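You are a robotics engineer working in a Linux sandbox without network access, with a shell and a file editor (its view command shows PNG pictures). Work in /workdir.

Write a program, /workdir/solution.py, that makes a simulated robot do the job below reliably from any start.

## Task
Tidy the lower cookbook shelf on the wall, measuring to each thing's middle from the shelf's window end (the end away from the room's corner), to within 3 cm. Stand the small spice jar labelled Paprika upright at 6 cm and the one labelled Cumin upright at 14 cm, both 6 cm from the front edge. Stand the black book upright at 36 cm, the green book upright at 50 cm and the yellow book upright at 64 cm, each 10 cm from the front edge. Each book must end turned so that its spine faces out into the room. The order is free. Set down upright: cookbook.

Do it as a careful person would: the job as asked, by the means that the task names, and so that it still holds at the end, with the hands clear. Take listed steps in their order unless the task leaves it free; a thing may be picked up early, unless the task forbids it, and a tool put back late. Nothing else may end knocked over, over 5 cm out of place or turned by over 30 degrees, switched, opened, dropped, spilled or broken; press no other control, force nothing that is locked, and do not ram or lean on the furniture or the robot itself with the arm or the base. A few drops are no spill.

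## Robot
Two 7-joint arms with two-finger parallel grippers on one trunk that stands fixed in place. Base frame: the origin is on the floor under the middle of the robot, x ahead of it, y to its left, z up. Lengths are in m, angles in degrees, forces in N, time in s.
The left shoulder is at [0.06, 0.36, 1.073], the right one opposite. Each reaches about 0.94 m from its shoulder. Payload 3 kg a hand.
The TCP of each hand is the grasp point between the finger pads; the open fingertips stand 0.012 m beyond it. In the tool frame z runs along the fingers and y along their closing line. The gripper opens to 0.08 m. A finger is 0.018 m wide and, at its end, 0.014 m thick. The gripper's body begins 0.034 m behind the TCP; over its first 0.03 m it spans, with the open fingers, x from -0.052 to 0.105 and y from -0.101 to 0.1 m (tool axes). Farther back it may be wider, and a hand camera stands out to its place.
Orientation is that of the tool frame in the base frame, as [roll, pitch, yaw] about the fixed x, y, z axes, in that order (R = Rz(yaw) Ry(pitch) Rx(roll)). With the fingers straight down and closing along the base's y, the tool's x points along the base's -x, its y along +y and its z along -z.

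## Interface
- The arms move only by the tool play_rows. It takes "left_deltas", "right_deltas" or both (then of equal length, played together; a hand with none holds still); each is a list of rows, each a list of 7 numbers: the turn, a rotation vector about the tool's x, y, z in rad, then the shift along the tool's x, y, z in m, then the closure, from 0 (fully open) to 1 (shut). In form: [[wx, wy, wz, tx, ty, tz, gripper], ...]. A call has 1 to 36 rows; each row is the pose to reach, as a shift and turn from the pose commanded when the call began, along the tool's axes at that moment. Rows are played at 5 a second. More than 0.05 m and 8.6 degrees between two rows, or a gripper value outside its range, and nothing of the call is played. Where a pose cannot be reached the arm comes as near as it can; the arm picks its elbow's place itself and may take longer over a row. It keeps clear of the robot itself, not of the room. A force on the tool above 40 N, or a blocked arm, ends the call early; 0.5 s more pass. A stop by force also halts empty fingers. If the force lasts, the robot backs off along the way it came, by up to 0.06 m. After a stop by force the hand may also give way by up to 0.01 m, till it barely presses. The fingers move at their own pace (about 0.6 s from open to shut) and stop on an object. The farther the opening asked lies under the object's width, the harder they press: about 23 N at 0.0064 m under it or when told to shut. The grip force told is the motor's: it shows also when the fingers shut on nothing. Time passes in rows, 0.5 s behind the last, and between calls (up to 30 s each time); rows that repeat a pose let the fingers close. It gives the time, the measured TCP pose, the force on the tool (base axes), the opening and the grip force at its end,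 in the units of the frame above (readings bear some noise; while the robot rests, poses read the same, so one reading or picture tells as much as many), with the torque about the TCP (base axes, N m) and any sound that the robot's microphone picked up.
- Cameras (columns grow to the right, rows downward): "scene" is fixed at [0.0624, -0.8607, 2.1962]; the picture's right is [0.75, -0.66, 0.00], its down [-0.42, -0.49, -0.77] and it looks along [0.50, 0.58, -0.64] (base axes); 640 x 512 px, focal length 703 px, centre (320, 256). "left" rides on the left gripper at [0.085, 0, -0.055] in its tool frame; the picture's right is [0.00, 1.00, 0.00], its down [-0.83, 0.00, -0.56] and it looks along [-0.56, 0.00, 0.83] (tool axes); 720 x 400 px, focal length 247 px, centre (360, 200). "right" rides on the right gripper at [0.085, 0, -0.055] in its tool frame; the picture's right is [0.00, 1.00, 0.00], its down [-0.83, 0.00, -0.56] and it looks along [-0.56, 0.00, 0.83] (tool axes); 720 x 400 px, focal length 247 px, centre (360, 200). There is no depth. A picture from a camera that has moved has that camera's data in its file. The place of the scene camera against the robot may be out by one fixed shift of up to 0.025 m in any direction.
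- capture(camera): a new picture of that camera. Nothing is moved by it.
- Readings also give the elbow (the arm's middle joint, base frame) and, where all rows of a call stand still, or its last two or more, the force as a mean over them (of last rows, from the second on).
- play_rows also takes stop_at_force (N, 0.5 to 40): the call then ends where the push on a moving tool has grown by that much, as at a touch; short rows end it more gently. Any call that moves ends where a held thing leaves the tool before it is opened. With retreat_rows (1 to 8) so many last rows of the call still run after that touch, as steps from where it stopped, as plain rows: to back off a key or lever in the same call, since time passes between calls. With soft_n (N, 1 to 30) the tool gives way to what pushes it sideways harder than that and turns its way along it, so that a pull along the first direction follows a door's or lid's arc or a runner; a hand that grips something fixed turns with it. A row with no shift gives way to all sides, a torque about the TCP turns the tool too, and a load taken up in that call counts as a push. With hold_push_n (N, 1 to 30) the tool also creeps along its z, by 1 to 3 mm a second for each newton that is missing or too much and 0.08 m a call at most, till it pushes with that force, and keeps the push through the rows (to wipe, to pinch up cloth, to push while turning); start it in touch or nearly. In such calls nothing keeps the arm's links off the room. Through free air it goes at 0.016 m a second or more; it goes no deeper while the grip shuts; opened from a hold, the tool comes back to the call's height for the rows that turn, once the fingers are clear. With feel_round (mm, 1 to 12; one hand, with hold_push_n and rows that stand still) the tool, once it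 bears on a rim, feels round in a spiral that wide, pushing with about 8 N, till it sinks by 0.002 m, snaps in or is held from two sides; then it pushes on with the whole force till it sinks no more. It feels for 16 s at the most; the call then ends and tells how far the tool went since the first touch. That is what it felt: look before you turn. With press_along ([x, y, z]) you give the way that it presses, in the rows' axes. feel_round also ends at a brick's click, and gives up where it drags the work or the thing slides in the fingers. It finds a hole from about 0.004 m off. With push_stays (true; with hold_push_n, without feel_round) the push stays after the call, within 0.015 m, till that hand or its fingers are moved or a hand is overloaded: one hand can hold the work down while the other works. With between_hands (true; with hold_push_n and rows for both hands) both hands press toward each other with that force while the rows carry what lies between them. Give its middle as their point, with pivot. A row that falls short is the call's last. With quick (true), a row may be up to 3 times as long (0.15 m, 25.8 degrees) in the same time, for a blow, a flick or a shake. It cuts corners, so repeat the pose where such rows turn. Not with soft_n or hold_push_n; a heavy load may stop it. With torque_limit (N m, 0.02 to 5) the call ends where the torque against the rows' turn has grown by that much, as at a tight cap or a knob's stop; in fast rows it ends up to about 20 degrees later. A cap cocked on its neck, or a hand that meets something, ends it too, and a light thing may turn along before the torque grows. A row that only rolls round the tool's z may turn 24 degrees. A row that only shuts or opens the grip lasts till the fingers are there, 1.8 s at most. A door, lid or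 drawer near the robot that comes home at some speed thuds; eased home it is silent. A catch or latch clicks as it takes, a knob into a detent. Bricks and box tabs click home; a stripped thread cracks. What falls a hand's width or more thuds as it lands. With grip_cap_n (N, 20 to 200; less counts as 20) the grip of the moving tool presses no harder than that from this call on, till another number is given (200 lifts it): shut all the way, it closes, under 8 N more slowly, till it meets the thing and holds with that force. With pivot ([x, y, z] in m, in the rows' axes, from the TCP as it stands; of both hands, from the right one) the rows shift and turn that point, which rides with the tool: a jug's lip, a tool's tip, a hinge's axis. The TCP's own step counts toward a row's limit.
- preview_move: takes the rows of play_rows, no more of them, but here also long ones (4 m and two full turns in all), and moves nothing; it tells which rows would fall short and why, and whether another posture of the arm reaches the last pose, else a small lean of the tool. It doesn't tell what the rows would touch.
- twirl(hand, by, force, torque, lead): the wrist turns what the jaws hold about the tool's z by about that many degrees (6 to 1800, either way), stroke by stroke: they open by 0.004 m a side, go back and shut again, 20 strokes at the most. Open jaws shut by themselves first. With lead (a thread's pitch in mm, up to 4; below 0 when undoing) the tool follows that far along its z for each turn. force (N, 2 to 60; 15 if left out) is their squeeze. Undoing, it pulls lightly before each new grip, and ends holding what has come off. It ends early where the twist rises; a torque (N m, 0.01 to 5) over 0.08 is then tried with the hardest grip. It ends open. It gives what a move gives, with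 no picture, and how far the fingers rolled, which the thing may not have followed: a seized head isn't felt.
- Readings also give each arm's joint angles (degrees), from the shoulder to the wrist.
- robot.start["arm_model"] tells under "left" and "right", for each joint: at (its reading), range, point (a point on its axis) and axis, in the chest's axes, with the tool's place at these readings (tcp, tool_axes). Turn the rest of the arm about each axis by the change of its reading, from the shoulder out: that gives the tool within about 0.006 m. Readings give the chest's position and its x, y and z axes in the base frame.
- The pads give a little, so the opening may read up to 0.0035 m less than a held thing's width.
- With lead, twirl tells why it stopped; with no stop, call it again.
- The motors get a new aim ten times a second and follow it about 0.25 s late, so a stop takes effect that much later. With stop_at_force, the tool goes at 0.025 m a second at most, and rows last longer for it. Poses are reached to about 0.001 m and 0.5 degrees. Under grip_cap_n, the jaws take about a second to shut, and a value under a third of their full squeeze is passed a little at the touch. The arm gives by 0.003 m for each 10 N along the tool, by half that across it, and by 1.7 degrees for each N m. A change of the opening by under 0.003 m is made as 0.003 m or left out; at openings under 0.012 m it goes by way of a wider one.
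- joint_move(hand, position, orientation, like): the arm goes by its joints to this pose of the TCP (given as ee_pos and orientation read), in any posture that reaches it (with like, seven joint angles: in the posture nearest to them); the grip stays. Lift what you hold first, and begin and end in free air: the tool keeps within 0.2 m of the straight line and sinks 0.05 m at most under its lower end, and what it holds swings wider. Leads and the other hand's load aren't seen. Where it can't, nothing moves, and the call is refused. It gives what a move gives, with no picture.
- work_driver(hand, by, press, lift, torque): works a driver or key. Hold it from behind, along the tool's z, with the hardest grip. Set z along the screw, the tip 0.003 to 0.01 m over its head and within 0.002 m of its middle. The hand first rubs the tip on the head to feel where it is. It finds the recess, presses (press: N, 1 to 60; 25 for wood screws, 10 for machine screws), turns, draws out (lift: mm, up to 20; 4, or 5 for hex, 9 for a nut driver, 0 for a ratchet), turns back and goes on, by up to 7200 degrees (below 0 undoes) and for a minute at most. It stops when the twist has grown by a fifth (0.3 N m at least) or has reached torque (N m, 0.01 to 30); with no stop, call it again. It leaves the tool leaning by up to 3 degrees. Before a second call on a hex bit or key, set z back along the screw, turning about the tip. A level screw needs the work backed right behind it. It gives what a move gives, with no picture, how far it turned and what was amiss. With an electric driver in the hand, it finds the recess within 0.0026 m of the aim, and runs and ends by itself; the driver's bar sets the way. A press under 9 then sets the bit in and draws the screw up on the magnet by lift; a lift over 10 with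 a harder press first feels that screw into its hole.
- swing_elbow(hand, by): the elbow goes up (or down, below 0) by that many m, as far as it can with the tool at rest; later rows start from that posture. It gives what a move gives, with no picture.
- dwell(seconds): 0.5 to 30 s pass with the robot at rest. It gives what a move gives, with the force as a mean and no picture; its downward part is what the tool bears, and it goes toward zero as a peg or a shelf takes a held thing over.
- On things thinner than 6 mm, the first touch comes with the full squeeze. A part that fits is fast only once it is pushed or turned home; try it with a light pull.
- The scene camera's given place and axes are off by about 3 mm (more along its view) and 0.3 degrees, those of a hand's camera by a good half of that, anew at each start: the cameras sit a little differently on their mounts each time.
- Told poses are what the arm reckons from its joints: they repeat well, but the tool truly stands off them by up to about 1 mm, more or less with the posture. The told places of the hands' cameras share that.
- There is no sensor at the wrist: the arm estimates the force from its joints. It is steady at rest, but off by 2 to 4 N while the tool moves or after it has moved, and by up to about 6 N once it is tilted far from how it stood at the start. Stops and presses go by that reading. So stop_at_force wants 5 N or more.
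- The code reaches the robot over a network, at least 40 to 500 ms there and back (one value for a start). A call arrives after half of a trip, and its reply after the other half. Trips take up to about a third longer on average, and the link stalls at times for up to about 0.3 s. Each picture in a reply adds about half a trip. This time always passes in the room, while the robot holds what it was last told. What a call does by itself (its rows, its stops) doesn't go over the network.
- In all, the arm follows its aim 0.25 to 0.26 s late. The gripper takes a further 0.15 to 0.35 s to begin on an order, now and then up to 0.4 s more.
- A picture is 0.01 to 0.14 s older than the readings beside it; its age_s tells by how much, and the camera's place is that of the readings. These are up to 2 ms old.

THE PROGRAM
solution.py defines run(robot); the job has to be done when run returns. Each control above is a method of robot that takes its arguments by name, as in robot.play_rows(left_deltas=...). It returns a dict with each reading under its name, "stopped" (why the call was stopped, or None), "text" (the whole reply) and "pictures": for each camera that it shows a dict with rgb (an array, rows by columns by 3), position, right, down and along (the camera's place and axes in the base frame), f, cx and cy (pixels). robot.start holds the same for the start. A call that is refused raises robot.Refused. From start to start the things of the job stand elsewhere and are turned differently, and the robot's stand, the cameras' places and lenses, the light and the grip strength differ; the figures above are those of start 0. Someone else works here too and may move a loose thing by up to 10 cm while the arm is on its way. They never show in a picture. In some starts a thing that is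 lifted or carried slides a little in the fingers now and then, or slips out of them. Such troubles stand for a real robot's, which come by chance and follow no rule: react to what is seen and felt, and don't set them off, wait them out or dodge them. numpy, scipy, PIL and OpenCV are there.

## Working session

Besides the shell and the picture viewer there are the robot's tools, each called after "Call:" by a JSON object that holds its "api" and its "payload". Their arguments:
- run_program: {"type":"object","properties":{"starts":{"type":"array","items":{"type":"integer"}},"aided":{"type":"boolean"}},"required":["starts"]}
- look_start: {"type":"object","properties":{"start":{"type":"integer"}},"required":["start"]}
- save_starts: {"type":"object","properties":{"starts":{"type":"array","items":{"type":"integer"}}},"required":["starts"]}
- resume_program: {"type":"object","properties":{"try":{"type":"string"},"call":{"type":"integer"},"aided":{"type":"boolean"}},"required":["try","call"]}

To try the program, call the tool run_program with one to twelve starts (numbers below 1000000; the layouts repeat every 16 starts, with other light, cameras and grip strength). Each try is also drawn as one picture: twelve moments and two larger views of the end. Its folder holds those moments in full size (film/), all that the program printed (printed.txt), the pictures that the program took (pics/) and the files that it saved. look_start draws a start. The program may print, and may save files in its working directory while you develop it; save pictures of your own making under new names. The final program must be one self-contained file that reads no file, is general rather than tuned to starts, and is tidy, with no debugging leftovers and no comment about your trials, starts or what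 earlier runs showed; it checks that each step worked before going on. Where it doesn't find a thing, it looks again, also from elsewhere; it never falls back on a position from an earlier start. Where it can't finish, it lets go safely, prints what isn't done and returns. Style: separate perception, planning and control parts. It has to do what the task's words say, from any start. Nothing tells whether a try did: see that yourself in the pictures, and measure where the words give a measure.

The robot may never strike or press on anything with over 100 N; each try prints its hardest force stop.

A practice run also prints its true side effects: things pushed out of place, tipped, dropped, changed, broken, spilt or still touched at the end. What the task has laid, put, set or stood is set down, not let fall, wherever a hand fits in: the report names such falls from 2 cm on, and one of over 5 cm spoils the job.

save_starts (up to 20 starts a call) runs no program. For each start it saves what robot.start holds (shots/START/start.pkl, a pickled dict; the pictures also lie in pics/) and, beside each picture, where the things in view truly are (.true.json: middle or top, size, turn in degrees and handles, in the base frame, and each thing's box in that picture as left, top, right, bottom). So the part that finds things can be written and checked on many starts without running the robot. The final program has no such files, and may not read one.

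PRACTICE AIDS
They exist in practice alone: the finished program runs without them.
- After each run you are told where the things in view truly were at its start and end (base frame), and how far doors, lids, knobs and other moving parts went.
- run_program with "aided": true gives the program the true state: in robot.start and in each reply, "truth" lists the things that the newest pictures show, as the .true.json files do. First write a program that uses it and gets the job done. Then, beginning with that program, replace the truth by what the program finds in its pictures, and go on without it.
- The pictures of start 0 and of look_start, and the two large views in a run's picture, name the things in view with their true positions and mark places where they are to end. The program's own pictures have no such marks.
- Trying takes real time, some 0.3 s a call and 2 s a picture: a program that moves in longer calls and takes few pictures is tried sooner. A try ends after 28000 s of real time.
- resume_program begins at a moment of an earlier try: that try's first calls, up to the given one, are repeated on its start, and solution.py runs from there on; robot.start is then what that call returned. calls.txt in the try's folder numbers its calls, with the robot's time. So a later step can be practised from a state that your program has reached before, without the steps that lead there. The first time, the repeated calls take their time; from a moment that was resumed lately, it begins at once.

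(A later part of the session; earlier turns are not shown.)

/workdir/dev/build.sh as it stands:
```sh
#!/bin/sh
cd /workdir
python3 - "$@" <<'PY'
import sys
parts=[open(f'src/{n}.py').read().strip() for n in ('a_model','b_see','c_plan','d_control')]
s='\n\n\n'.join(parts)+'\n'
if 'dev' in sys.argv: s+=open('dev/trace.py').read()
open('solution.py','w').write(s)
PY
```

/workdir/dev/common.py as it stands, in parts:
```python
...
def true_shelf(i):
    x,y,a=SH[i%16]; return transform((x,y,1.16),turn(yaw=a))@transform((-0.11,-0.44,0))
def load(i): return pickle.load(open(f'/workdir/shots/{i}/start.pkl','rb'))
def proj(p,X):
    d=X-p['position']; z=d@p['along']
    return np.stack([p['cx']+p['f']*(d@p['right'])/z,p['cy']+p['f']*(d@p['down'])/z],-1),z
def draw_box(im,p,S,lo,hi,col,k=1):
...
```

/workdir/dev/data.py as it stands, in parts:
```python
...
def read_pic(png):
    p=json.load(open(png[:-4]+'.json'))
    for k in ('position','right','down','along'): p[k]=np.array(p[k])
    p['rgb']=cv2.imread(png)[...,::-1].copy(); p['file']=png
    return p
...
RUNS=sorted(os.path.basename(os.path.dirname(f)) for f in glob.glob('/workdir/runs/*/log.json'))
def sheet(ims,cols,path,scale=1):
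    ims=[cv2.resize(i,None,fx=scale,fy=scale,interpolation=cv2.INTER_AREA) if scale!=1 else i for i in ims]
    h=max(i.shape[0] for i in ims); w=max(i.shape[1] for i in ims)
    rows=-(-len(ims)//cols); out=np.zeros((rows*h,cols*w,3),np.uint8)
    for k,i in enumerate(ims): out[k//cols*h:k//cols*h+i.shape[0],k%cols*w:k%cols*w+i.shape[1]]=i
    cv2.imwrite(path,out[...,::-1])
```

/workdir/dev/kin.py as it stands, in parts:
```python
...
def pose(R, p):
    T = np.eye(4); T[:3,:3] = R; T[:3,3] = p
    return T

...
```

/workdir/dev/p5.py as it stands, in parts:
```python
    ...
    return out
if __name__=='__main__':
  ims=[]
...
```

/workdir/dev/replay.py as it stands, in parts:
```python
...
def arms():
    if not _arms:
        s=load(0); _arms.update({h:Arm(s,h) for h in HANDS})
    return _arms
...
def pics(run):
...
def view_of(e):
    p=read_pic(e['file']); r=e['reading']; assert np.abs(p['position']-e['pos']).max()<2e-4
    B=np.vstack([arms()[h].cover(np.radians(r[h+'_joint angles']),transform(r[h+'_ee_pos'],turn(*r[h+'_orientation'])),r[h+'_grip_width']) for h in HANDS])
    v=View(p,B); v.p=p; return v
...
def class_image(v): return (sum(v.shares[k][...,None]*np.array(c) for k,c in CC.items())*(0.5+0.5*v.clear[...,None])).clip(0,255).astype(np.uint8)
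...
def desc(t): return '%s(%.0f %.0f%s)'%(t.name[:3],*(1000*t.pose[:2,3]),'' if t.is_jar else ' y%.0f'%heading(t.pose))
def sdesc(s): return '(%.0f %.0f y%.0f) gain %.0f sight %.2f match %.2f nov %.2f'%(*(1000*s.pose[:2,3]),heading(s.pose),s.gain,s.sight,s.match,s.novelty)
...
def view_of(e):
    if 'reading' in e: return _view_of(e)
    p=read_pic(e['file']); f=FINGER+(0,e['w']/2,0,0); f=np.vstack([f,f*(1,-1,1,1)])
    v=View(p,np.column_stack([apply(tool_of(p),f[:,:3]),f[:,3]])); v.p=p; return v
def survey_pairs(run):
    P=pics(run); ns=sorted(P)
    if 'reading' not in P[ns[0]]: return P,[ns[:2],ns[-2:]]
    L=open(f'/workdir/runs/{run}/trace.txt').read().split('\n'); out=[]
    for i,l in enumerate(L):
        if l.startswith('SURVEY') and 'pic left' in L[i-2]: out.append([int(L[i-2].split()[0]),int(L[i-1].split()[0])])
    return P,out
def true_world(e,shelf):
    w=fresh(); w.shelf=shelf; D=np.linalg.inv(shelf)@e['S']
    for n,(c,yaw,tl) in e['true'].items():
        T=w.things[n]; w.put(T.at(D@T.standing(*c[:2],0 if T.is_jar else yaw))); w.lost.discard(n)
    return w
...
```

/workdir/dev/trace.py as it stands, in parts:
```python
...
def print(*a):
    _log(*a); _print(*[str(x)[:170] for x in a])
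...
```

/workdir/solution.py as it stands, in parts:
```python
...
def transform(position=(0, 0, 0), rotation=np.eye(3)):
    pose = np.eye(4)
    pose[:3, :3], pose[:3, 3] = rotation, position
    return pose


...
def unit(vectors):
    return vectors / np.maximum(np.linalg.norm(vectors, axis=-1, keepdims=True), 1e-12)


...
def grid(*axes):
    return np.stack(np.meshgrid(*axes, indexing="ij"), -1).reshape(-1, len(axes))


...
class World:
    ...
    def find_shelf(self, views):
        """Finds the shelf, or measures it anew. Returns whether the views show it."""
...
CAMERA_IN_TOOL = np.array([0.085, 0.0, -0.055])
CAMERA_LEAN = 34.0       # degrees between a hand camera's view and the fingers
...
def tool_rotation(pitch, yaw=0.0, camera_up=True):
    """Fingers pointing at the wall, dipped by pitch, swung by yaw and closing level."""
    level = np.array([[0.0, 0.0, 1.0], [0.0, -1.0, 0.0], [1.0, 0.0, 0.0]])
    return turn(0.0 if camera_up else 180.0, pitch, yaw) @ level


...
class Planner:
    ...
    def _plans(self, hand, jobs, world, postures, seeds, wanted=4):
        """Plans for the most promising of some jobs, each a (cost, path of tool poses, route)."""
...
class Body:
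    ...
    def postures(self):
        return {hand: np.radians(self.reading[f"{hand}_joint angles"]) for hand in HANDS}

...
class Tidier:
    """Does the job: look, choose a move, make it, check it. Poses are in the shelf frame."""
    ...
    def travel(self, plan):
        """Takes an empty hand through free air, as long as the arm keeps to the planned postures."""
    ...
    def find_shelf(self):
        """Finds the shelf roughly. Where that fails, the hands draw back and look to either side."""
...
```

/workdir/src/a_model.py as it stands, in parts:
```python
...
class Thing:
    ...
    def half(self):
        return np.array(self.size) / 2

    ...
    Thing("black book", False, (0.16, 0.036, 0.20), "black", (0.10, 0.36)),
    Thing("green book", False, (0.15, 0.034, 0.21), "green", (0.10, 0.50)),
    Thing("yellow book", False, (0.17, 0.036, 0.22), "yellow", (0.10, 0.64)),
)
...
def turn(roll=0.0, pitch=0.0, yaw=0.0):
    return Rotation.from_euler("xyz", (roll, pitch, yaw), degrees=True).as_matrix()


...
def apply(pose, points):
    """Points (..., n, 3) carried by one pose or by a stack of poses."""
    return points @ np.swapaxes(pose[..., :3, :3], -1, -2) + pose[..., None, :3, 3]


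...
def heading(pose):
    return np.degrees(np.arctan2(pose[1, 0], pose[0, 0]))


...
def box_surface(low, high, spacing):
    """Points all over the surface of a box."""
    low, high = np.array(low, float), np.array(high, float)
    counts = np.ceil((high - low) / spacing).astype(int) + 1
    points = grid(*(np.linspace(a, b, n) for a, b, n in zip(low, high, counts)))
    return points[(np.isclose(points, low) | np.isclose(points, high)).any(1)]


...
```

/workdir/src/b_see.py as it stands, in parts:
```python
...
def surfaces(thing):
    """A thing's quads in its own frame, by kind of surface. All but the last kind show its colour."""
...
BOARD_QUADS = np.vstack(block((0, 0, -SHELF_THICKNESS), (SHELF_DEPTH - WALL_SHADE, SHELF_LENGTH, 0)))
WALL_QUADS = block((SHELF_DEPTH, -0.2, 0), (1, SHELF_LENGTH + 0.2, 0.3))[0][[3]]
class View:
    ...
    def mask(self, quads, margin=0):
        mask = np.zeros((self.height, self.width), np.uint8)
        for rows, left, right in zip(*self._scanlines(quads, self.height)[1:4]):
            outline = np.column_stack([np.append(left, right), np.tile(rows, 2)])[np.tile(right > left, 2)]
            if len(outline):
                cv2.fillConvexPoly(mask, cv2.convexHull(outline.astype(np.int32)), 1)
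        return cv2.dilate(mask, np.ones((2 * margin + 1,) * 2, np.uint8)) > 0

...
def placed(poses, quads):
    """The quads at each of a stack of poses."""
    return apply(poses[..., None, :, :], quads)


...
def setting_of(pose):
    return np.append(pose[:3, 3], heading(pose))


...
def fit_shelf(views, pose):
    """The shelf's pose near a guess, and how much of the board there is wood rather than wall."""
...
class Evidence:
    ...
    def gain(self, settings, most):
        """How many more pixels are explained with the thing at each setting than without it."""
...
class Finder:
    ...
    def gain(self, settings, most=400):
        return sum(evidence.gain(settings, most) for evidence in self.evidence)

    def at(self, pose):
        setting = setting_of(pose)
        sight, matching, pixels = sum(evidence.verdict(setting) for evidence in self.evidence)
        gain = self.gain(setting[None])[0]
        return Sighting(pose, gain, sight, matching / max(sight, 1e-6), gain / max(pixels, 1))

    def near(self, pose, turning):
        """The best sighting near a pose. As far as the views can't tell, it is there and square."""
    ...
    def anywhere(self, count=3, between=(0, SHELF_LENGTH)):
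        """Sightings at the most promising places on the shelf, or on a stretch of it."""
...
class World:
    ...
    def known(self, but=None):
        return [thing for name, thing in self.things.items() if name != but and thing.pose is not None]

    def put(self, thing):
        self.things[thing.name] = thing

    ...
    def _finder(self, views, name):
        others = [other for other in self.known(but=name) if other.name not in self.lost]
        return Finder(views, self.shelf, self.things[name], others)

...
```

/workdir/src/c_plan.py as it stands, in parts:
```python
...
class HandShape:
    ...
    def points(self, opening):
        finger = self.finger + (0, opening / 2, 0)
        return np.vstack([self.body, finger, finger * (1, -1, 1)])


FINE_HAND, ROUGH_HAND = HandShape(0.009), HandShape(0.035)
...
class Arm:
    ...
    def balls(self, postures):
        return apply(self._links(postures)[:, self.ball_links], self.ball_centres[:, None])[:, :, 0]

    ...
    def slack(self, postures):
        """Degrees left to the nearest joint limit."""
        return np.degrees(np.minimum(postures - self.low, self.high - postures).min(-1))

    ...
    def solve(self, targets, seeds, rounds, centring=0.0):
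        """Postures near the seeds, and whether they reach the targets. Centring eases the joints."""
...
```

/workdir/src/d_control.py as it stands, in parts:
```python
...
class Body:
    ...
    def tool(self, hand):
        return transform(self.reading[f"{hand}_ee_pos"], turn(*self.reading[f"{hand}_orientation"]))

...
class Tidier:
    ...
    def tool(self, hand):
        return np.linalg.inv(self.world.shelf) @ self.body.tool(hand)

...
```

View /workdir/runs/011_start8/film.png

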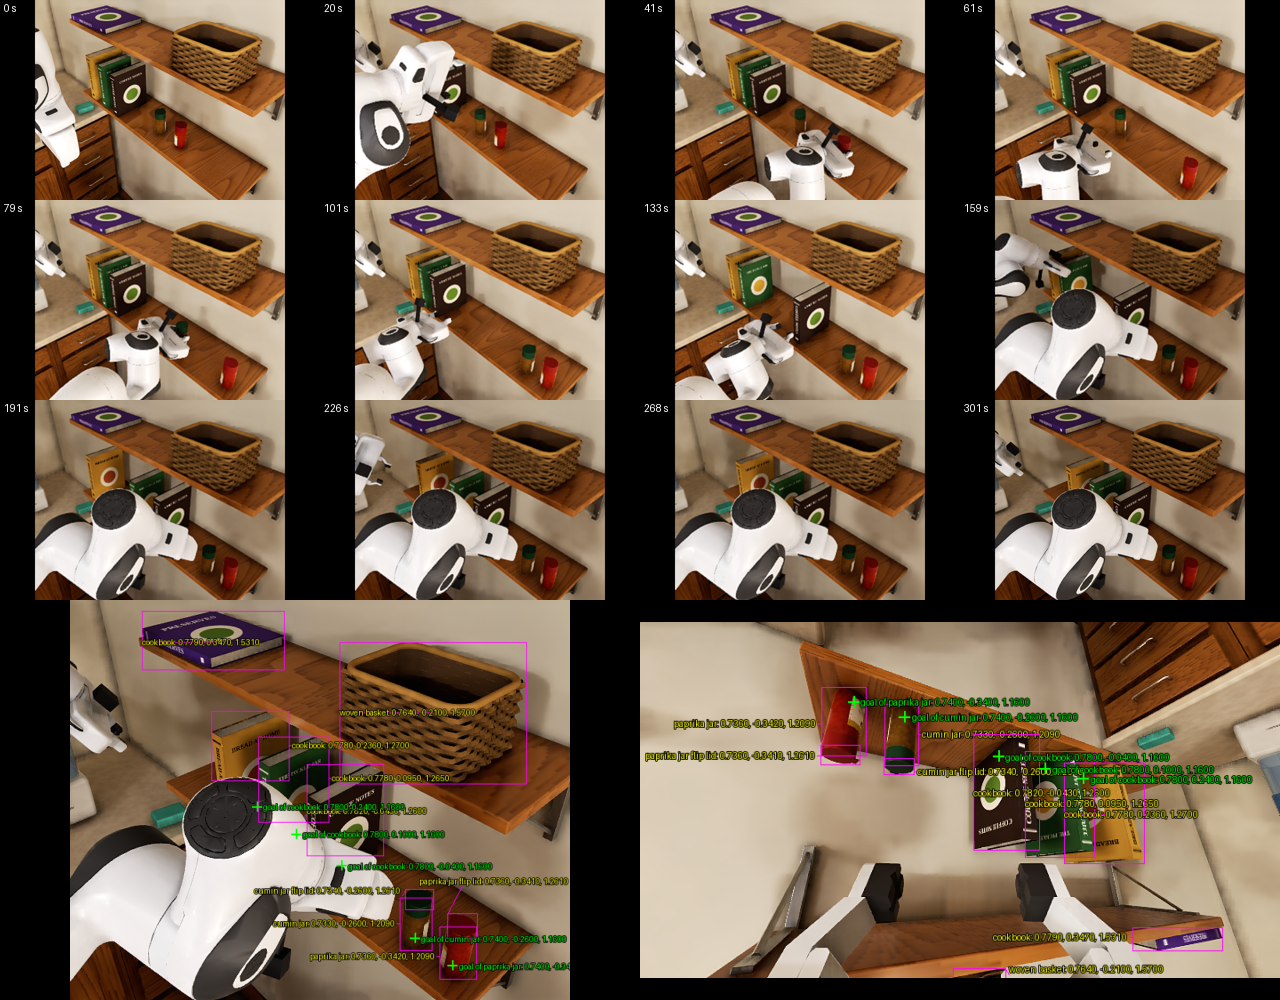

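```bash
cd /workdir; grep -n blocked runs/011_start8/trace.txt | head -1 | cut -c1-500; cat > dev/q6.py <<'EOF'
from replay import *
np.set_printoptions(precision=3,suppress=True,linewidth=200)
A=arms()['left']; S=true_shelf(8); I=np.linalg.inv(S)
print(A.ball_links,A.ball_radii)
for q in ([57,-57,-66,145,-94,12,-87],[59,-66,-41,135,-132,21,-69],[62,-69,-34,136,-138,8,-65],[51,-62,-43,144,-129,7,-88],[53,-62,-37,139,-138,5,-70],[57,-62,-61,141,-74,27,-78],[52,-64,-23,132,-150,69,-64]):
    B=A.balls(np.radians(q))[0]; print(q); print('  base',B[[2,3,4,6,8,9,10]].round(2).tolist())
EOF
python3 dev/q6.py; cat runs/011_start8/calls.txt | sed -n 150,165p | cut -c1-200
```

```text
160:   132 play_ left t240 (-0.123 0.790 0.043) F [-1.4, 0.1, 1.0] w 0.0521 0.0 [57, -57, -66, 145, -94, 12, -87] stopped in row 8 (left hand): the arm was blocked (forearm on something outside); the commanded pose is now the measured one
[1 1 2 2 3 3 3 4 4 4 5 5 5 5 6 6] [0.065 0.065 0.062 0.062 0.062 0.062 0.062 0.045 0.045 0.055 0.055 0.048 0.048 0.048 0.036 0.036]
[57, -57, -66, 145, -94, 12, -87]
  base [[-0.02, 0.57, 1.32], [-0.01, 0.64, 1.23], [0.08, 0.64, 1.31], [0.19, 0.59, 1.28], [0.27, 0.49, 1.2], [0.33, 0.46, 1.18], [0.37, 0.51, 1.23]]
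[59, -66, -41, 135, -132, 21, -69]
  base [[-0.06, 0.58, 1.29], [-0.0, 0.65, 1.23], [0.04, 0.63, 1.34], [0.14, 0.57, 1.36], [0.26, 0.51, 1.31], [0.32, 0.47, 1.33], [0.31, 0.47, 1.4]]
[62, -69, -34, 136, -138, 8, -65]
  base [[-0.06, 0.59, 1.28], [0.01, 0.65, 1.22], [0.03, 0.63, 1.33], [0.13, 0.56, 1.37], [0.25, 0.49, 1.33], [0.3, 0.44, 1.35], [0.28, 0.44, 1.42]]
[51, -62, -43, 144, -129, 7, -88]
  base [[-0.07, 0.55, 1.31], [-0.03, 0.63, 1.24], [0.03, 0.61, 1.34], [0.13, 0.55, 1.34], [0.24, 0.49, 1.27], [0.31, 0.46, 1.27], [0.31, 0.46, 1.34]]
[53, -62, -37, 139, -138, 5, -70]
  base [[-0.08, 0.55, 1.31], [-0.02, 0.63, 1.25], [0.02, 0.6, 1.36], [0.12, 0.54, 1.37], [0.25, 0.49, 1.31], [0.31, 0.46, 1.32], [0.3, 0.44, 1.39]]
[57, -62, -61, 141, -74, 27, -78]
  base [[-0.03, 0.58, 1.3], [-0.01, 0.65, 1.21], [0.07, 0.65, 1.3], [0.18, 0.6, 1.29], [0.26, 0.49, 1.25], [0.33, 0.46, 1.24], [0.36, 0.52, 1.27]]
[52, -64, -23, 132, -150, 69, -64]
  base [[-0.1, 0.54, 1.3], [-0.03, 0.62, 1.26], [-0.02, 0.58, 1.37], [0.07, 0.52, 1.41], [0.21, 0.48, 1.4], [0.27, 0.44, 1.42], [0.23, 0.41, 1.48]]
150 271.1 s capture
151 271.3 s capture
152 273.2 s play_rows
153 273.3 s preview_move
154 274.5 s play_rows
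155 274.6 s capture
156 274.7 s capture
157 278.1 s play_rows
158 278.1 s capture
159 279.9 s play_rows
160 281.0 s play_rows
161 284.4 s play_rows
162 284.5 s capture
163 284.7 s capture
164 286.5 s play_rows
165 288.5 s play_rows
```

```bash
cd /workdir; cat > dev/q7.py <<'EOF'
from replay import *
seen={}
def add(tr,S,tag):
    I=np.linalg.inv(S)
    for t in tr:
        p=t.get('centre',t.get('top'))
        if p is None: continue
        q=apply(I,np.array([p]))[0]
        if t['name'] in ('cookbook',) or 'jar' in t['name'] and ('papr' in t['name'] or 'cumin' in t['name']): continue
        seen.setdefault(t['name'],set()).add((tuple(np.round(q,2).tolist()),tuple(t.get('size',())),round((t.get('yaw',0)-heading(S))%180),'top' if 'top' in t else ''))
for f in glob.glob('/workdir/shots/*/pics/*.true.json'):
    add(json.load(open(f))['things'],true_shelf(int(f.split('/')[3])),f)
for r in RUNS:
    for e in pics(r).values(): add(e['truth'],e['S'],r)
for n,v in sorted(seen.items(),key=lambda kv:sorted(kv[1])[0][0][1]): print(n,len(v),sorted(v)[0])
EOF
python3 dev/q7.py
```

```text
waffle iron lid 2 ((-0.12, -0.24, -0.16), (), 0, '')
waffle iron 2 ((-0.12, -0.24, -0.21), (0.204, 0.26, 0.072), 90, '')
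woven basket 1 ((0.08, 0.19, 0.41), (0.196, 0.146, 0.1), 90, '')
lower cookbook shelf 1 ((0.11, 0.44, 0.0), (0.86, 0.21), 90, 'top')
sponge 1 ((0.07, 1.05, -0.23), (), 0, '')
water filter tap 1 ((-0.16, 1.16, -0.07), (), 0, '')
```

```bash
cd /workdir; dev/build.sh; cat >> solution.py <<'EOF'


def run(robot):
    t = Tidier(robot); t.find_shelf()
    def look(hand, eye, at):
        I = np.linalg.inv(t.world.shelf); jobs = []
        eye = apply(I, np.array([eye]))[0]; at = apply(I, np.array([at]))[0]
        for up in (True, False):
            for d in grid((0, -.05, .05), (0, -.05, .05), (0, .06)):
                s = unit(at - eye - d); lean = 4 - CAMERA_LEAN if up else CAMERA_LEAN - 10
                R = tool_rotation(np.degrees(np.arcsin(-s[2])) + lean, np.degrees(np.arctan2(s[1], s[0])), up)
                jobs.append((5 * np.linalg.norm(d), [transform(eye + d - R @ CAMERA_IN_TOOL, R)], None))
        pl = sorted(t.planner._plans(hand, jobs, t.world, t.body.postures(), seeds=6), key=lambda p: p.cost)
        if not pl: print('none', hand); return
        try: t.travel(pl[0])
        except Trouble as e: print(e)
        robot.capture(camera=hand)
    look('right', (0.35, -0.2, 1.45), (0.2, 0.9, 1.15))
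    look('left', (0.45, 0.25, 1.5), (0.3, 0.9, 1.2))
    look('left', (0.42, 0.3, 1.3), (0.0, 0.9, 1.25))
    look('left', (0.3, 0.35, 1.7), (0.2, 0.8, 1.1))
    look('right', (0.4, -0.2, 1.5), (0.2, -1.0, 1.15))
    look('right', (0.3, -0.3, 1.55), (-0.2, -1.0, 1.15))
EOF
```

```text
(no output)
```

Call:
{"api": "run_program", "payload": {"starts": [8], "aided": true}}

```text
start 8: the program ran to its end; ended at 36 s after 21 calls; force stops 0; side effects: none; picture: runs/012_start8/film.png
truly, at the start (base frame, m): paprika jar middle [0.755, -0.114, 1.209], turned -174.0 degrees; lower cookbook shelf top [0.79, 0.04, 1.16], turned 90.0 degrees; cumin jar middle [0.753, -0.006, 1.209], turned 107.0 degrees; cookbook middle [0.765, 0.203, 1.26], turned -90.0 degrees; cookbook middle [0.76, 0.289, 1.265], turned -90.0 degrees; cookbook middle [0.77, 0.379, 1.27], turned -90.0 degrees
truly, at the end (base frame, m): paprika jar middle [0.755, -0.114, 1.209], turned -174.0 degrees; cumin jar middle [0.753, -0.006, 1.209], turned 107.0 degrees; cookbook middle [0.765, 0.203, 1.26], turned -90.0 degrees; cookbook middle [0.76, 0.289, 1.265], turned -90.0 degrees; cookbook middle [0.77, 0.379, 1.27], turned -90.0 degrees
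truly, parts that move: paprika jar flip lid turns from 0 (shut) to 125 (open) degrees: -0 at the start, -0 to -0 on the way, -0 at the end; water filter tap turns from 0 (shut) to 45 (open) degrees: 0 at the start, 0 to 0 on the way, 0 at the end; cumin jar flip lid turns from 0 (shut) to 125 (open) degrees: -0 at the start, -0 to -0 on the way, -0 at the end
```

```bash
cd /workdir; cat > dev/q8.py <<'EOF'
from replay import *
fs=sorted(f for f in glob.glob('/workdir/runs/012_start8/pics/*.png') if '000_' not in f)
ims=[]
for f in fs:
    p=read_pic(f); print(os.path.basename(f),p['position'].round(3),p['along'].round(2),p['down'].round(2)); ims.append(p['rgb'])
sheet(ims,2,'/workdir/view/a.png')
EOF
python3 dev/q8.py
```

```text
005_right.png [ 0.35  -0.201  1.45 ] [-0.13  0.99 -0.09] [-0.02  0.09  1.  ]
010_left.png [0.449 0.249 1.5  ] [-0.19  0.86 -0.48] [ 0.11 -0.46 -0.88]
014_left.png [0.42 0.3  1.3 ] [-0.57  0.81 -0.14] [ 0.08 -0.12 -0.99]
017_left.png [0.299 0.348 1.699] [-0.12  0.54 -0.83] [ 0.18 -0.81 -0.55]
022_right.png [ 0.4 -0.2  1.5] [-0.22 -0.86 -0.46] [ 0.11  0.44 -0.89]
026_right.png [ 0.301 -0.351  1.551] [-0.53 -0.68 -0.51] [ 0.31  0.4  -0.86]
```

View /workdir/view/a.png

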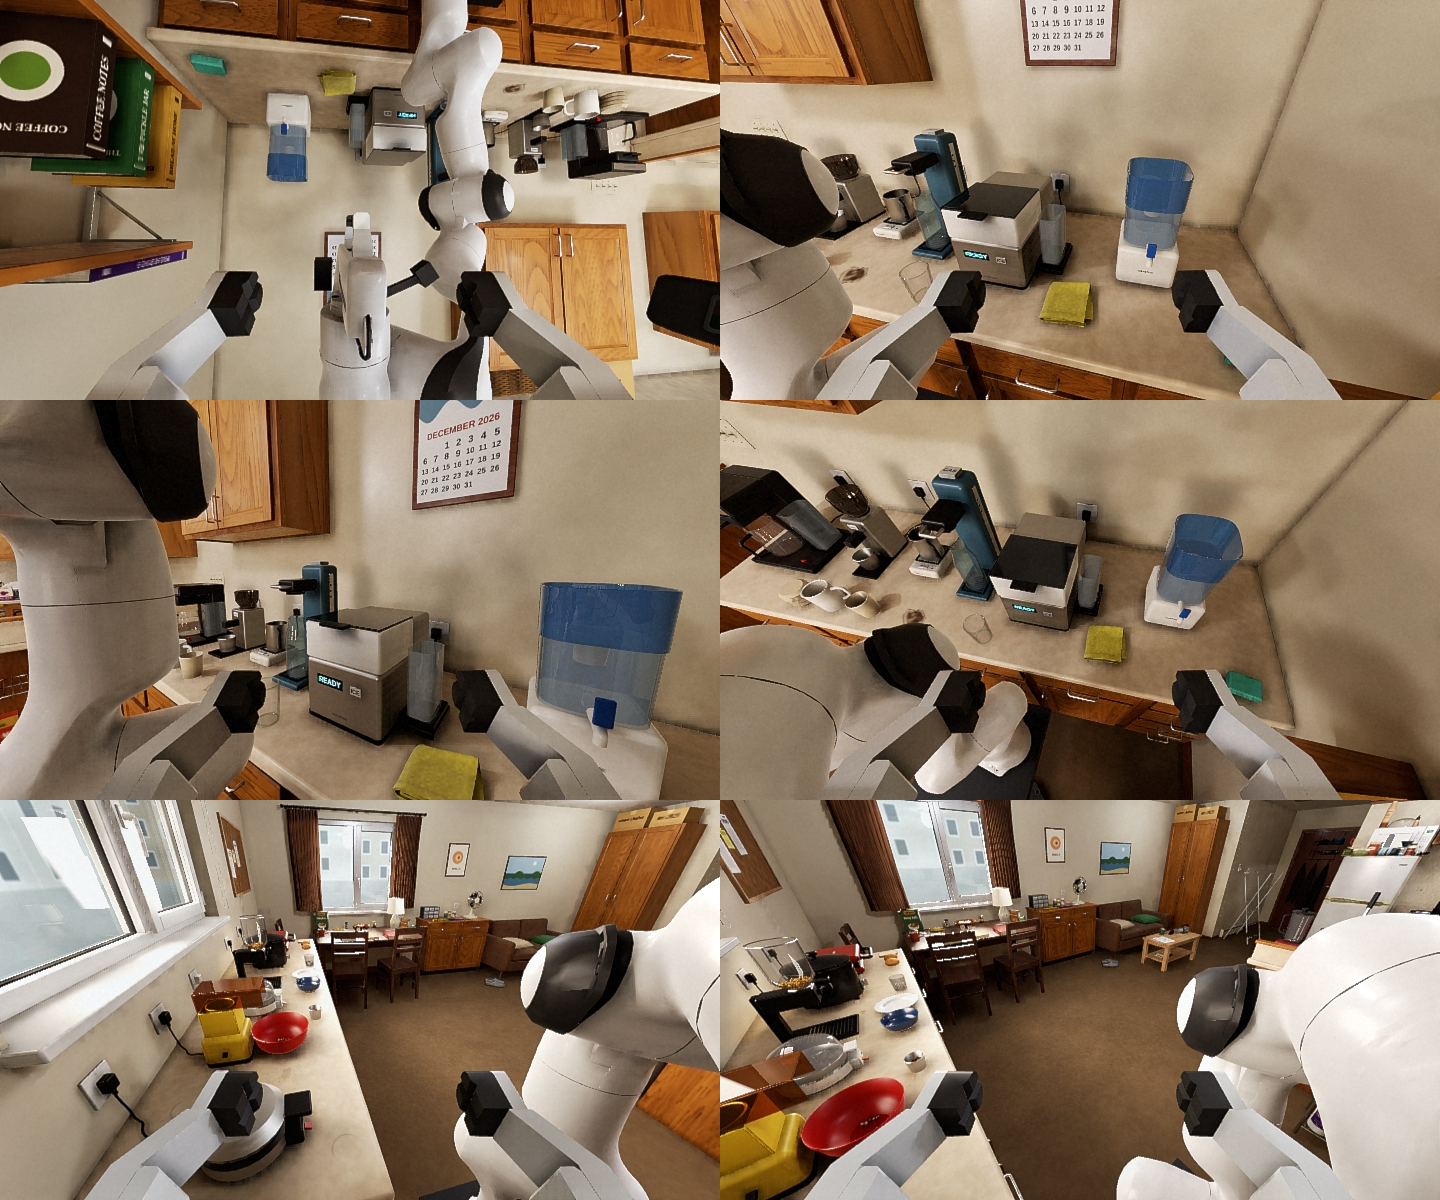

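```bash
cd /workdir; cat > dev/q9.py <<'EOF'
from replay import *
np.set_printoptions(precision=3,suppress=True,linewidth=200)
P=[read_pic(f'/workdir/runs/012_start8/pics/{n}_left.png') for n in ('010','014','017')]
def tri(px):
    A=np.zeros((3,3)); b=np.zeros(3)
    for p,(u,v) in zip(P,px):
        d=unit(p['right']*(u-p['cx'])/p['f']+p['down']*(v-p['cy'])/p['f']+p['along']); M=np.eye(3)-np.outer(d,d); A+=M; b+=M@p['position']
    return np.linalg.solve(A,b)
I=np.linalg.inv(true_shelf(8))
for n,px in dict(ice=[(295,218),(372,232),(342,196)],ice_l=[(222,208),(306,220),(272,184)],soda=[(208,133),(318,168),(226,72)],spout=[(176,160),(280,183),(207,120)]).items():
    q=tri(px); print(n,q,apply(I,q[None])[0])
A=arms()['left']
for tag,q in (('B',[57,-57,-66,145,-94,12,-87]),('B',[59,-66,-41,135,-132,21,-69]),('B',[62,-69,-34,136,-138,8,-65]),(' ',[51,-62,-43,144,-129,7,-88]),(' ',[53,-62,-37,139,-138,5,-70]),(' ',[45,-57,-38,142,-138,2,-73]),(' ',[38,-64,-39,144,-139,-9,-75])):
    q=np.radians(q); T=A.tool(q)[0]; B=A.balls(q)[0]; pts=apply(T,FINE_HAND.points(.05))
    d=(np.linalg.norm(B[:,None]-pts,axis=-1)-A.ball_radii[:,None]).min(1)
    print(tag,'hand to balls',d[4:10],'slack',A.slack(q).round(),'elbow',B[2:4].mean(0))
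print(np.degrees(A.low),np.degrees(A.high))
EOF
python3 dev/q9.py; grep -c blocked runs/*/trace.txt runs/*/printed.txt | grep -v ':0'
```

```text
ice [0.181 0.695 1.175] [-0.499  1.095  0.015]
ice_l [-0.012  0.694  1.176] [-0.692  1.094  0.016]
soda [-0.254  0.981  1.291] [-0.934  1.381  0.131]
spout [-0.243  0.811  1.247] [-0.923  1.211  0.087]
B hand to balls [0.361 0.302 0.242 0.2   0.139 0.058] slack 29.0 elbow [-0.011  0.608  1.273]
B hand to balls [0.355 0.295 0.236 0.197 0.135 0.052] slack 32.0 elbow [-0.029  0.614  1.258]
B hand to balls [0.363 0.303 0.243 0.201 0.137 0.052] slack 26.0 elbow [-0.026  0.621  1.25 ]
  hand to balls [0.363 0.303 0.244 0.201 0.14  0.059] slack 30.0 elbow [-0.054  0.59   1.275]
  hand to balls [0.364 0.304 0.244 0.202 0.137 0.052] slack 26.0 elbow [-0.05   0.588  1.28 ]
  hand to balls [0.365 0.305 0.245 0.202 0.137 0.053] slack 26.0 elbow [-0.066  0.558  1.3  ]
  hand to balls [0.361 0.302 0.243 0.2   0.137 0.053] slack 24.0 elbow [-0.11   0.559  1.269]
[-164.  -99. -164.    6. -164.  -33. -209.] [164.  99. 164. 174. 164. 179. 119.]
runs/011_start8/trace.txt:6
runs/011_start8/printed.txt:3
```

```bash
cd /workdir; for s in 13 37; do grep -B22 -A8 -m1 'Looking again: stopped' runs/011_start$s/trace.txt | grep -v -e 'pic right$' -e preview -e 'pic left$' | cut -c1-150; echo; done; grep -h "pic.* t[0-9]*)" runs/011_*/trace.txt | wc -l
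```

```text
   94 play_ right t217 (-0.088 0.326 0.204) F [-1.8, -1.5, 0.8] w 0.0518 0.1 [50, -32, 0, 123, -57, 74, -21] 
   95 play_ right t220 (-0.057 0.517 0.151) F [-2.0, -0.6, 0.7] w 0.0518 0.0 [51, -7, 11, 113, -82, 72, -46] 
   96 play_ right t223 (-0.042 0.690 0.102) F [-2.4, 0.9, -0.1] w 0.0518 0.1 [58, 18, 11, 92, -101, 71, -69] 
      align True gre(80 688 y0)
   99 play_ right t227 (-0.041 0.690 0.101) F [-2.0, 0.9, 0.6] w 0.0602 0.1 [58, 18, 11, 92, -101, 71, -69] 
   100 play_ right t229 (-0.026 0.690 0.099) F [-3.2, 0.3, 1.5] w 0.0602 0.1 [57, 19, 10, 91, -102, 69, -69] 
      align True gre(80 688 y0)
   103 play_ right t233 (0.029 0.689 0.101) F [-3.5, -0.5, 1.6] w 0.0602 0.0 [54, 24, 9, 84, -102, 64, -70] 
   105 play_ right t236 (0.029 0.689 0.101) F [-2.8, 0.4, 1.8] w 0.0339 37.3 [54, 24, 9, 84, -102, 64, -70] 
   106 play_ right t237 (0.029 0.690 0.109) F [-1.2, -0.4, -6.3] w 0.0339 37.2 [54, 24, 9, 83, -102, 64, -72] 
   107 play_ right t242 (0.022 0.597 0.116) F [-2.5, 5.1, 4.3] w 0.0339 36.9 [50, 8, 7, 103, -105, 60, -64] 
   108 pic left gre(0.065 0.597 0.105 y0 t0)
   110 play_ right t246 (0.024 0.546 0.116) F [-1.5, -2.6, 0.8] w 0.0339 37.2 [48, 1, 5, 112, -107, 57, -62] stopped in row 6 (right hand): the force 
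   111 play_ right t248 (0.020 0.546 0.116) F [0.7, 1.2, 1.4] w 0.0339 37.2 [48, 1, 6, 112, -108, 57, -61] stopped in row 2 (right hand): the force on
   112 play_ right t250 (0.020 0.546 0.116) F [-1.7, 1.2, 1.4] w 0.0499 0.0 [48, 1, 6, 112, -108, 57, -60] 
Looking again: stopped in row 6 (right hand): the force on the tool changed by as much as was asked; the commanded pose now lies on the row's line, as
   113 play_ right t253 (-0.042 0.545 0.114) F [-0.2, 0.0, 1.2] w 0.0499 0.0 [50, -5, 9, 120, -105, 62, -60] 
   114 play_ right t257 (-0.097 0.427 0.256) F [-1.3, 0.8, -0.2] w 0.0499 0.1 [53, -26, 6, 120, -80, 68, -33] 
   115 play_ right t260 (-0.130 0.273 0.294) F [-1.4, 1.0, 0.5] w 0.0499 0.0 [53, -45, -3, 121, -52, 73, -10] 
   116 play_ right t264 (-0.170 0.145 0.267) F [-0.5, 1.2, -0.2] w 0.0499 0.1 [52, -61, -17, 122, -23, 82, 10] 
   117 pic left gre(0.065 0.548 0.105 y0 t0)
SURVEY pap(60 60) cum(58 139) bla(100 362 y1) gre(66 547 y1) yel(89 781 y0)
MOVE gre right c0.8 p-0 y1 up z0.100 d0.017 

   66 play_ right t177 (-0.119 0.369 0.005) F [1.5, -3.7, 2.0] w 0.0603 0.0 [25, 9, 50, 106, -56, 57, -32] 
   67 play_ right t179 (-0.068 0.489 0.050) F [2.9, -3.3, 1.4] w 0.0603 0.0 [38, 23, 49, 94, -93, 57, -56] 
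   68 play_ right t182 (-0.043 0.605 0.100) F [3.3, -3.0, 1.3] w 0.0603 0.1 [54, 34, 42, 77, -123, 52, -73] 
      align True bla(83 600 y-0)
   71 play_ right t184 (-0.043 0.605 0.101) F [2.7, -2.8, 0.9] w 0.0631 0.0 [54, 34, 42, 78, -123, 52, -73] 
   72 play_ right t186 (-0.035 0.605 0.100) F [1.7, -3.6, 2.1] w 0.0631 0.0 [54, 36, 42, 76, -123, 52, -74] 
      align True bla(83 600 y-0)
   75 play_ right t191 (0.019 0.604 0.099) F [2.2, -3.6, 0.6] w 0.0631 0.0 [58, 47, 40, 58, -124, 47, -81] 
   77 play_ right t194 (0.019 0.604 0.100) F [2.4, -4.7, 1.4] w 0.0361 41.6 [58, 47, 40, 58, -124, 47, -81] 
   78 play_ right t196 (0.020 0.605 0.110) F [3.4, -3.1, -6.7] w 0.0361 42.3 [58, 47, 41, 56, -122, 47, -84] 
   79 play_ right t201 (0.031 0.493 0.116) F [-1.3, -1.7, 4.9] w 0.0361 42.0 [43, 35, 40, 73, -127, 38, -72] 
   80 pic left bla(0.091 0.494 0.100 y0 t1)
   81 pic right bla(0.092 0.494 0.100 y0 t0)
   82 play_ right t206 (0.037 0.434 0.116) F [5.4, -4.6, 2.3] w 0.0361 41.8 [38, 31, 38, 78, -128, 33, -68] stopped in row 8 (right hand): the force o
   83 play_ right t208 (0.032 0.436 0.116) F [3.9, 0.3, 2.5] w 0.0361 41.7 [37, 30, 38, 79, -129, 33, -66] stopped in row 2 (right hand): the force on
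   84 play_ right t210 (0.032 0.436 0.116) F [3.1, -2.4, 1.4] w 0.0519 0.1 [38, 30, 38, 79, -130, 34, -65] 
Looking again: stopped in row 8 (right hand): the force on the tool changed by as much as was asked; the commanded pose now lies on the row's line, as
   85 play_ right t214 (-0.043 0.436 0.115) F [3.9, -1.9, 0.9] w 0.0519 0.0 [34, 14, 39, 97, -129, 36, -55] 
   86 play_ right t218 (-0.088 0.398 0.103) F [2.2, -2.3, 2.1] w 0.0519 0.1 [30, 4, 41, 106, -87, 35, -33] 
   87 play_ right t222 (-0.131 0.351 0.083) F [2.0, -1.1, 1.5] w 0.0519 0.1 [28, -6, 38, 114, -46, 36, -11] 
   88 play_ right t226 (-0.168 0.304 0.066) F [0.3, -0.6, 0.5] w 0.0519 0.1 [29, -13, 30, 121, -7, 38, 12] 
   89 play_ right t230 (-0.193 0.263 0.068) F [0.4, 2.0, -0.7] w 0.0519 0.0 [31, -19, 21, 127, 29, 39, 36] 
   90 play_ right t233 (-0.202 0.213 0.102) F [1.2, 0.9, -0.2] w 0.0519 0.1 [34, -24, 11, 132, 68, 36, 55] 
   91 play_ right t237 (-0.211 0.127 0.175) F [2.3, 0.8, 0.4] w 0.0519 0.1 [37, -29, 0, 133, 112, 36, 64] 
   92 pic left bla(0.094 0.436 0.100 y0 t0)

146
```

```bash
cd /workdir; cat > dev/q10.py <<'EOF'
from replay import *
def crop(v,w,name,k=2,size=(200,240)):
    T=w.things[name]; pts=proj(v.p,apply(w.shelf@T.pose,box_surface(-T.half,T.half,.1)))[0]
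    c=((pts.min(0)+pts.max(0))/2).astype(int); x0,y0=np.clip(c-np.array(size)//2,0,(720-size[0],400-size[1])); out=[]
    for a in (v.p['rgb'].copy(),class_image(v)):
        a=cv2.resize(a,None,fx=k,fy=k,interpolation=cv2.INTER_CUBIC)
        draw_box(a,{**v.p,'cx':v.p['cx']-.5,'cy':v.p['cy']-.5},w.shelf@T.pose,-T.half,T.half,(255,0,255),k)
        out.append(a[y0*k:(y0+size[1])*k,x0*k:(x0+size[0])*k])
    return out
if __name__=='__main__':
  ims=[]
  for run,k,name in (('011_start9',1,'yellow book'),('011_start13',0,'green book')):
    P,pairs=survey_pairs(run); pr=pairs[k]; V=[view_of(P[n]) for n in pr]; S=np.array(P[max(P)]['shelf']); w=true_world(P[pr[1]],S); T=w.things[name]
    f=w._finder(V,name); print(run,desc(T))
    for yaw in (-15,-10,-5,0,5):
        sp=transform((-T.half[0],0,0)); pose=T.pose@sp@transform(rotation=turn(yaw=yaw))@np.linalg.inv(sp)
        print(yaw,[round(e.gain(setting_of(pose)[None],400)[0]) for e in f.evidence])
    s=f.near(T.pose,True); print('near',sdesc(s)); print([sdesc(s) for s in f.anywhere()])
    w.put(T.at(max(f.anywhere()+[s],key=lambda s:s.gain).pose))
    for v in V: ims+=crop(v,w,name)
  sheet(ims,4,'/workdir/view/a.png')
EOF
python3 dev/q10.py
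```

```text
011_start9 yel(96 641 y-0)
-15 [3618, 3564]
-10 [3651, 3697]
-5 [3500, 3832]
0 [3312, 3966]
5 [2999, 4065]
near (88 627 y-10) gain 7707 sight 4.78 match 0.84 nov 0.77
['(88 626 y-10) gain 7708 sight 4.79 match 0.84 nov 0.77', '(88 626 y-10) gain 7708 sight 4.78 match 0.84 nov 0.77', '(81 615 y-21) gain 7555 sight 4.68 match 0.84 nov 0.76']
011_start13 gre(79 688 y0)
-15 [3103, 1462]
-10 [3709, 1501]
-5 [3828, 1506]
0 [4188, 1450]
5 [4141, 1381]
near (81 690 y1) gain 5807 sight 2.81 match 0.85 nov 0.95
['(81 690 y1) gain 5809 sight 2.78 match 0.86 nov 0.95', '(78 679 y-10) gain 5816 sight 2.76 match 0.86 nov 0.95', '(79 679 y-10) gain 5819 sight 2.73 match 0.87 nov 0.96']
```

View /workdir/view/a.png

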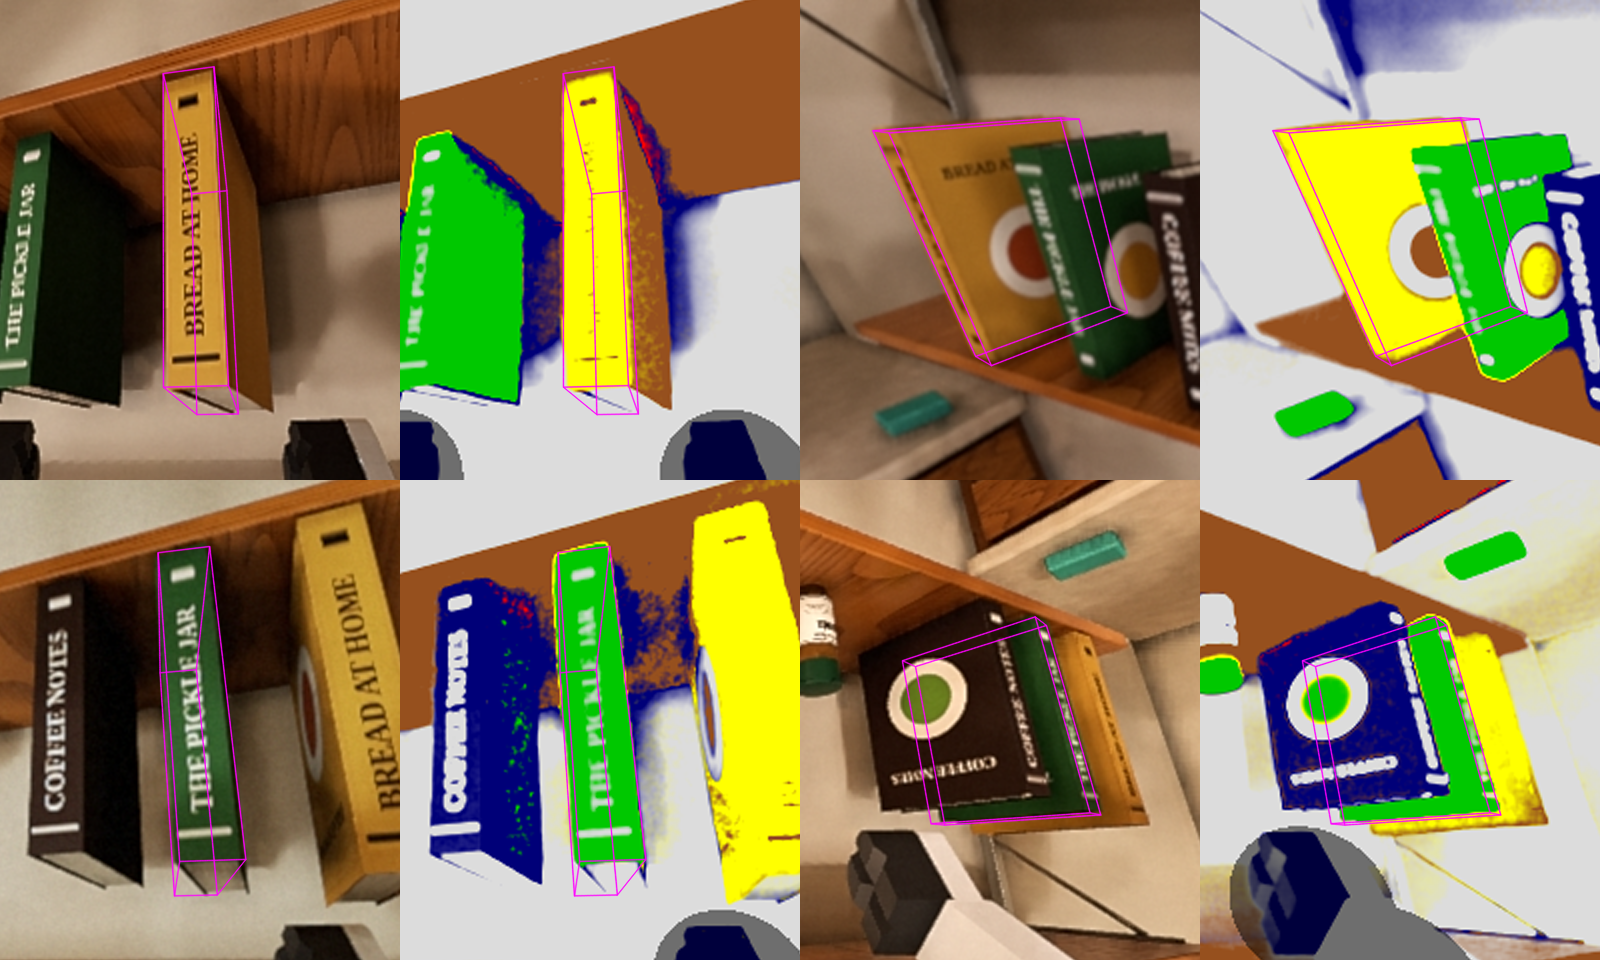

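```bash
cd /workdir; cat > dev/q11.py <<'EOF'
from replay import *
rows=[]
for run in [r for r in RUNS[1:] if not r.startswith('012')]:
    P,pairs=survey_pairs(run); V=[view_of(P[n]) for n in pairs[0]]; S=fit_shelf(V,P[pairs[0][0]]['S'])[0]
    pr=pairs[-1]
    for n in pr[:1]:
        v=view_of(P[n]); w=true_world(P[pr[1]],S)
        r,g,b=cv2.split(np.log(cv2.GaussianBlur(v.p['rgb'].astype(np.float32),(0,0),.7)+8)); warm,sunny=r-g,g-b; hue=warm-.29*sunny
        T=w.things['yellow book']; Q=surfaces(T); er=lambda m,k=3:cv2.erode(m.astype(np.uint8),np.ones((k,k)))>0
        side=er(v.mask(placed(S@T.pose,Q['yellow cover'][:2])),5)&(sunny>.4); sp=er(v.mask(placed(S@T.pose,Q['yellow title'])))&(r>4.8)
        oth=np.zeros_like(side)
        for O in w.known():
            for q in surfaces(O).values(): oth|=v.mask(placed(S@O.pose,q),3)
        bo=er(v.mask(placed(S,BOARD_QUADS)),5)&~oth&(v.clear>0); wa=v.mask(placed(S,WALL_QUADS))&~oth&(v.clear>0)
        pale=(sunny<.35)&(r>4.9)
        q=lambda a,m:'%5.2f%5.2f%5.2f'%tuple(np.percentile(a[m],(10,50,90))) if m.sum()>20 else ' '*15
        print(run[-8:].rjust(8),'side r %.1f su %.2f'%(np.median(r[side]),np.median(sunny[side])),'hue',q(hue,side),'| spine %.2f'%np.median(hue[sp]),'| board',q(hue,bo),'su %.2f'%np.median(sunny[bo]),'| wall %.3f pale %.3f'%(np.median(hue[wa]),np.median(hue[pale])))
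EOF
python3 dev/q11.py 2>/dev/null
```

```text
8_start5 side r 4.6 su 1.12 hue  0.14 0.17 0.19 | spine 0.04 | board  0.30 0.34 0.41 su 0.98 | wall 0.070 pale 0.055
9_start1 side r 4.7 su 1.12 hue  0.14 0.17 0.19 | spine -0.02 | board  0.26 0.30 0.33 su 0.95 | wall 0.073 pale 0.041
_start11 side r 4.6 su 1.14 hue  0.08 0.18 0.21 | spine 0.01 | board  0.30 0.34 0.40 su 0.92 | wall 0.097 pale 0.071
_start12 side r 5.1 su 0.88 hue  0.04 0.08 0.14 | spine 0.03 | board  0.30 0.35 0.39 su 0.85 | wall 0.051 pale 0.057
9_start2 side r 4.8 su 1.05 hue  0.14 0.20 0.21 | spine 0.03 | board  0.30 0.35 0.38 su 0.91 | wall 0.108 pale 0.071
9_start3 side r 4.9 su 1.01 hue  0.11 0.22 0.23 | spine -0.01 | board  0.26 0.35 0.40 su 0.90 | wall 0.091 pale 0.058
9_start6 side r 4.7 su 0.96 hue  0.05 0.14 0.16 | spine -0.00 | board  0.26 0.30 0.37 su 0.87 | wall 0.055 pale 0.023
0_start4 side r 4.8 su 1.11 hue  0.11 0.19 0.22 | spine -0.04 | board  0.27 0.33 0.39 su 0.94 | wall 0.064 pale 0.038
0_start7 side r 4.7 su 1.14 hue  0.19 0.22 0.25 | spine 0.03 | board  0.30 0.36 0.39 su 0.94 | wall 0.124 pale 0.085
_start10 side r 4.9 su 1.04 hue  0.09 0.22 0.23 | spine 0.02 | board  0.31 0.36 0.40 su 0.90 | wall 0.110 pale 0.079
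_start13 side r 4.8 su 1.05 hue  0.06 0.17 0.19 | spine -0.02 | board  0.25 0.32 0.38 su 0.91 | wall 0.069 pale 0.040
_start14 side r 4.4 su 1.03 hue  0.11 0.16 0.19 | spine -0.02 | board  0.27 0.32 0.37 su 0.87 | wall 0.074 pale 0.021
_start15 side r 5.0 su 1.08 hue  0.20 0.21 0.23 | spine -0.03 | board  0.30 0.35 0.37 su 0.96 | wall 0.079 pale 0.053
_start21 side r 4.5 su 0.98 hue  0.18 0.21 0.23 | spine 0.01 | board  0.29 0.36 0.43 su 0.87 | wall 0.088 pale 0.058
_start37 side r 4.7 su 1.11 hue  0.20 0.21 0.23 | spine 0.06 | board  0.31 0.38 0.44 su 0.99 | wall 0.109 pale 0.094
1_start8 side r 4.6 su 1.13 hue  0.20 0.22 0.26 | spine 0.01 | board  0.29 0.34 0.38 su 0.92 | wall 0.114 pale 0.079
1_start9 side r 4.7 su 1.10 hue  0.22 0.24 0.27 | spine 0.06 | board  0.34 0.38 0.41 su 0.92 | wall 0.133 pale 0.111
```

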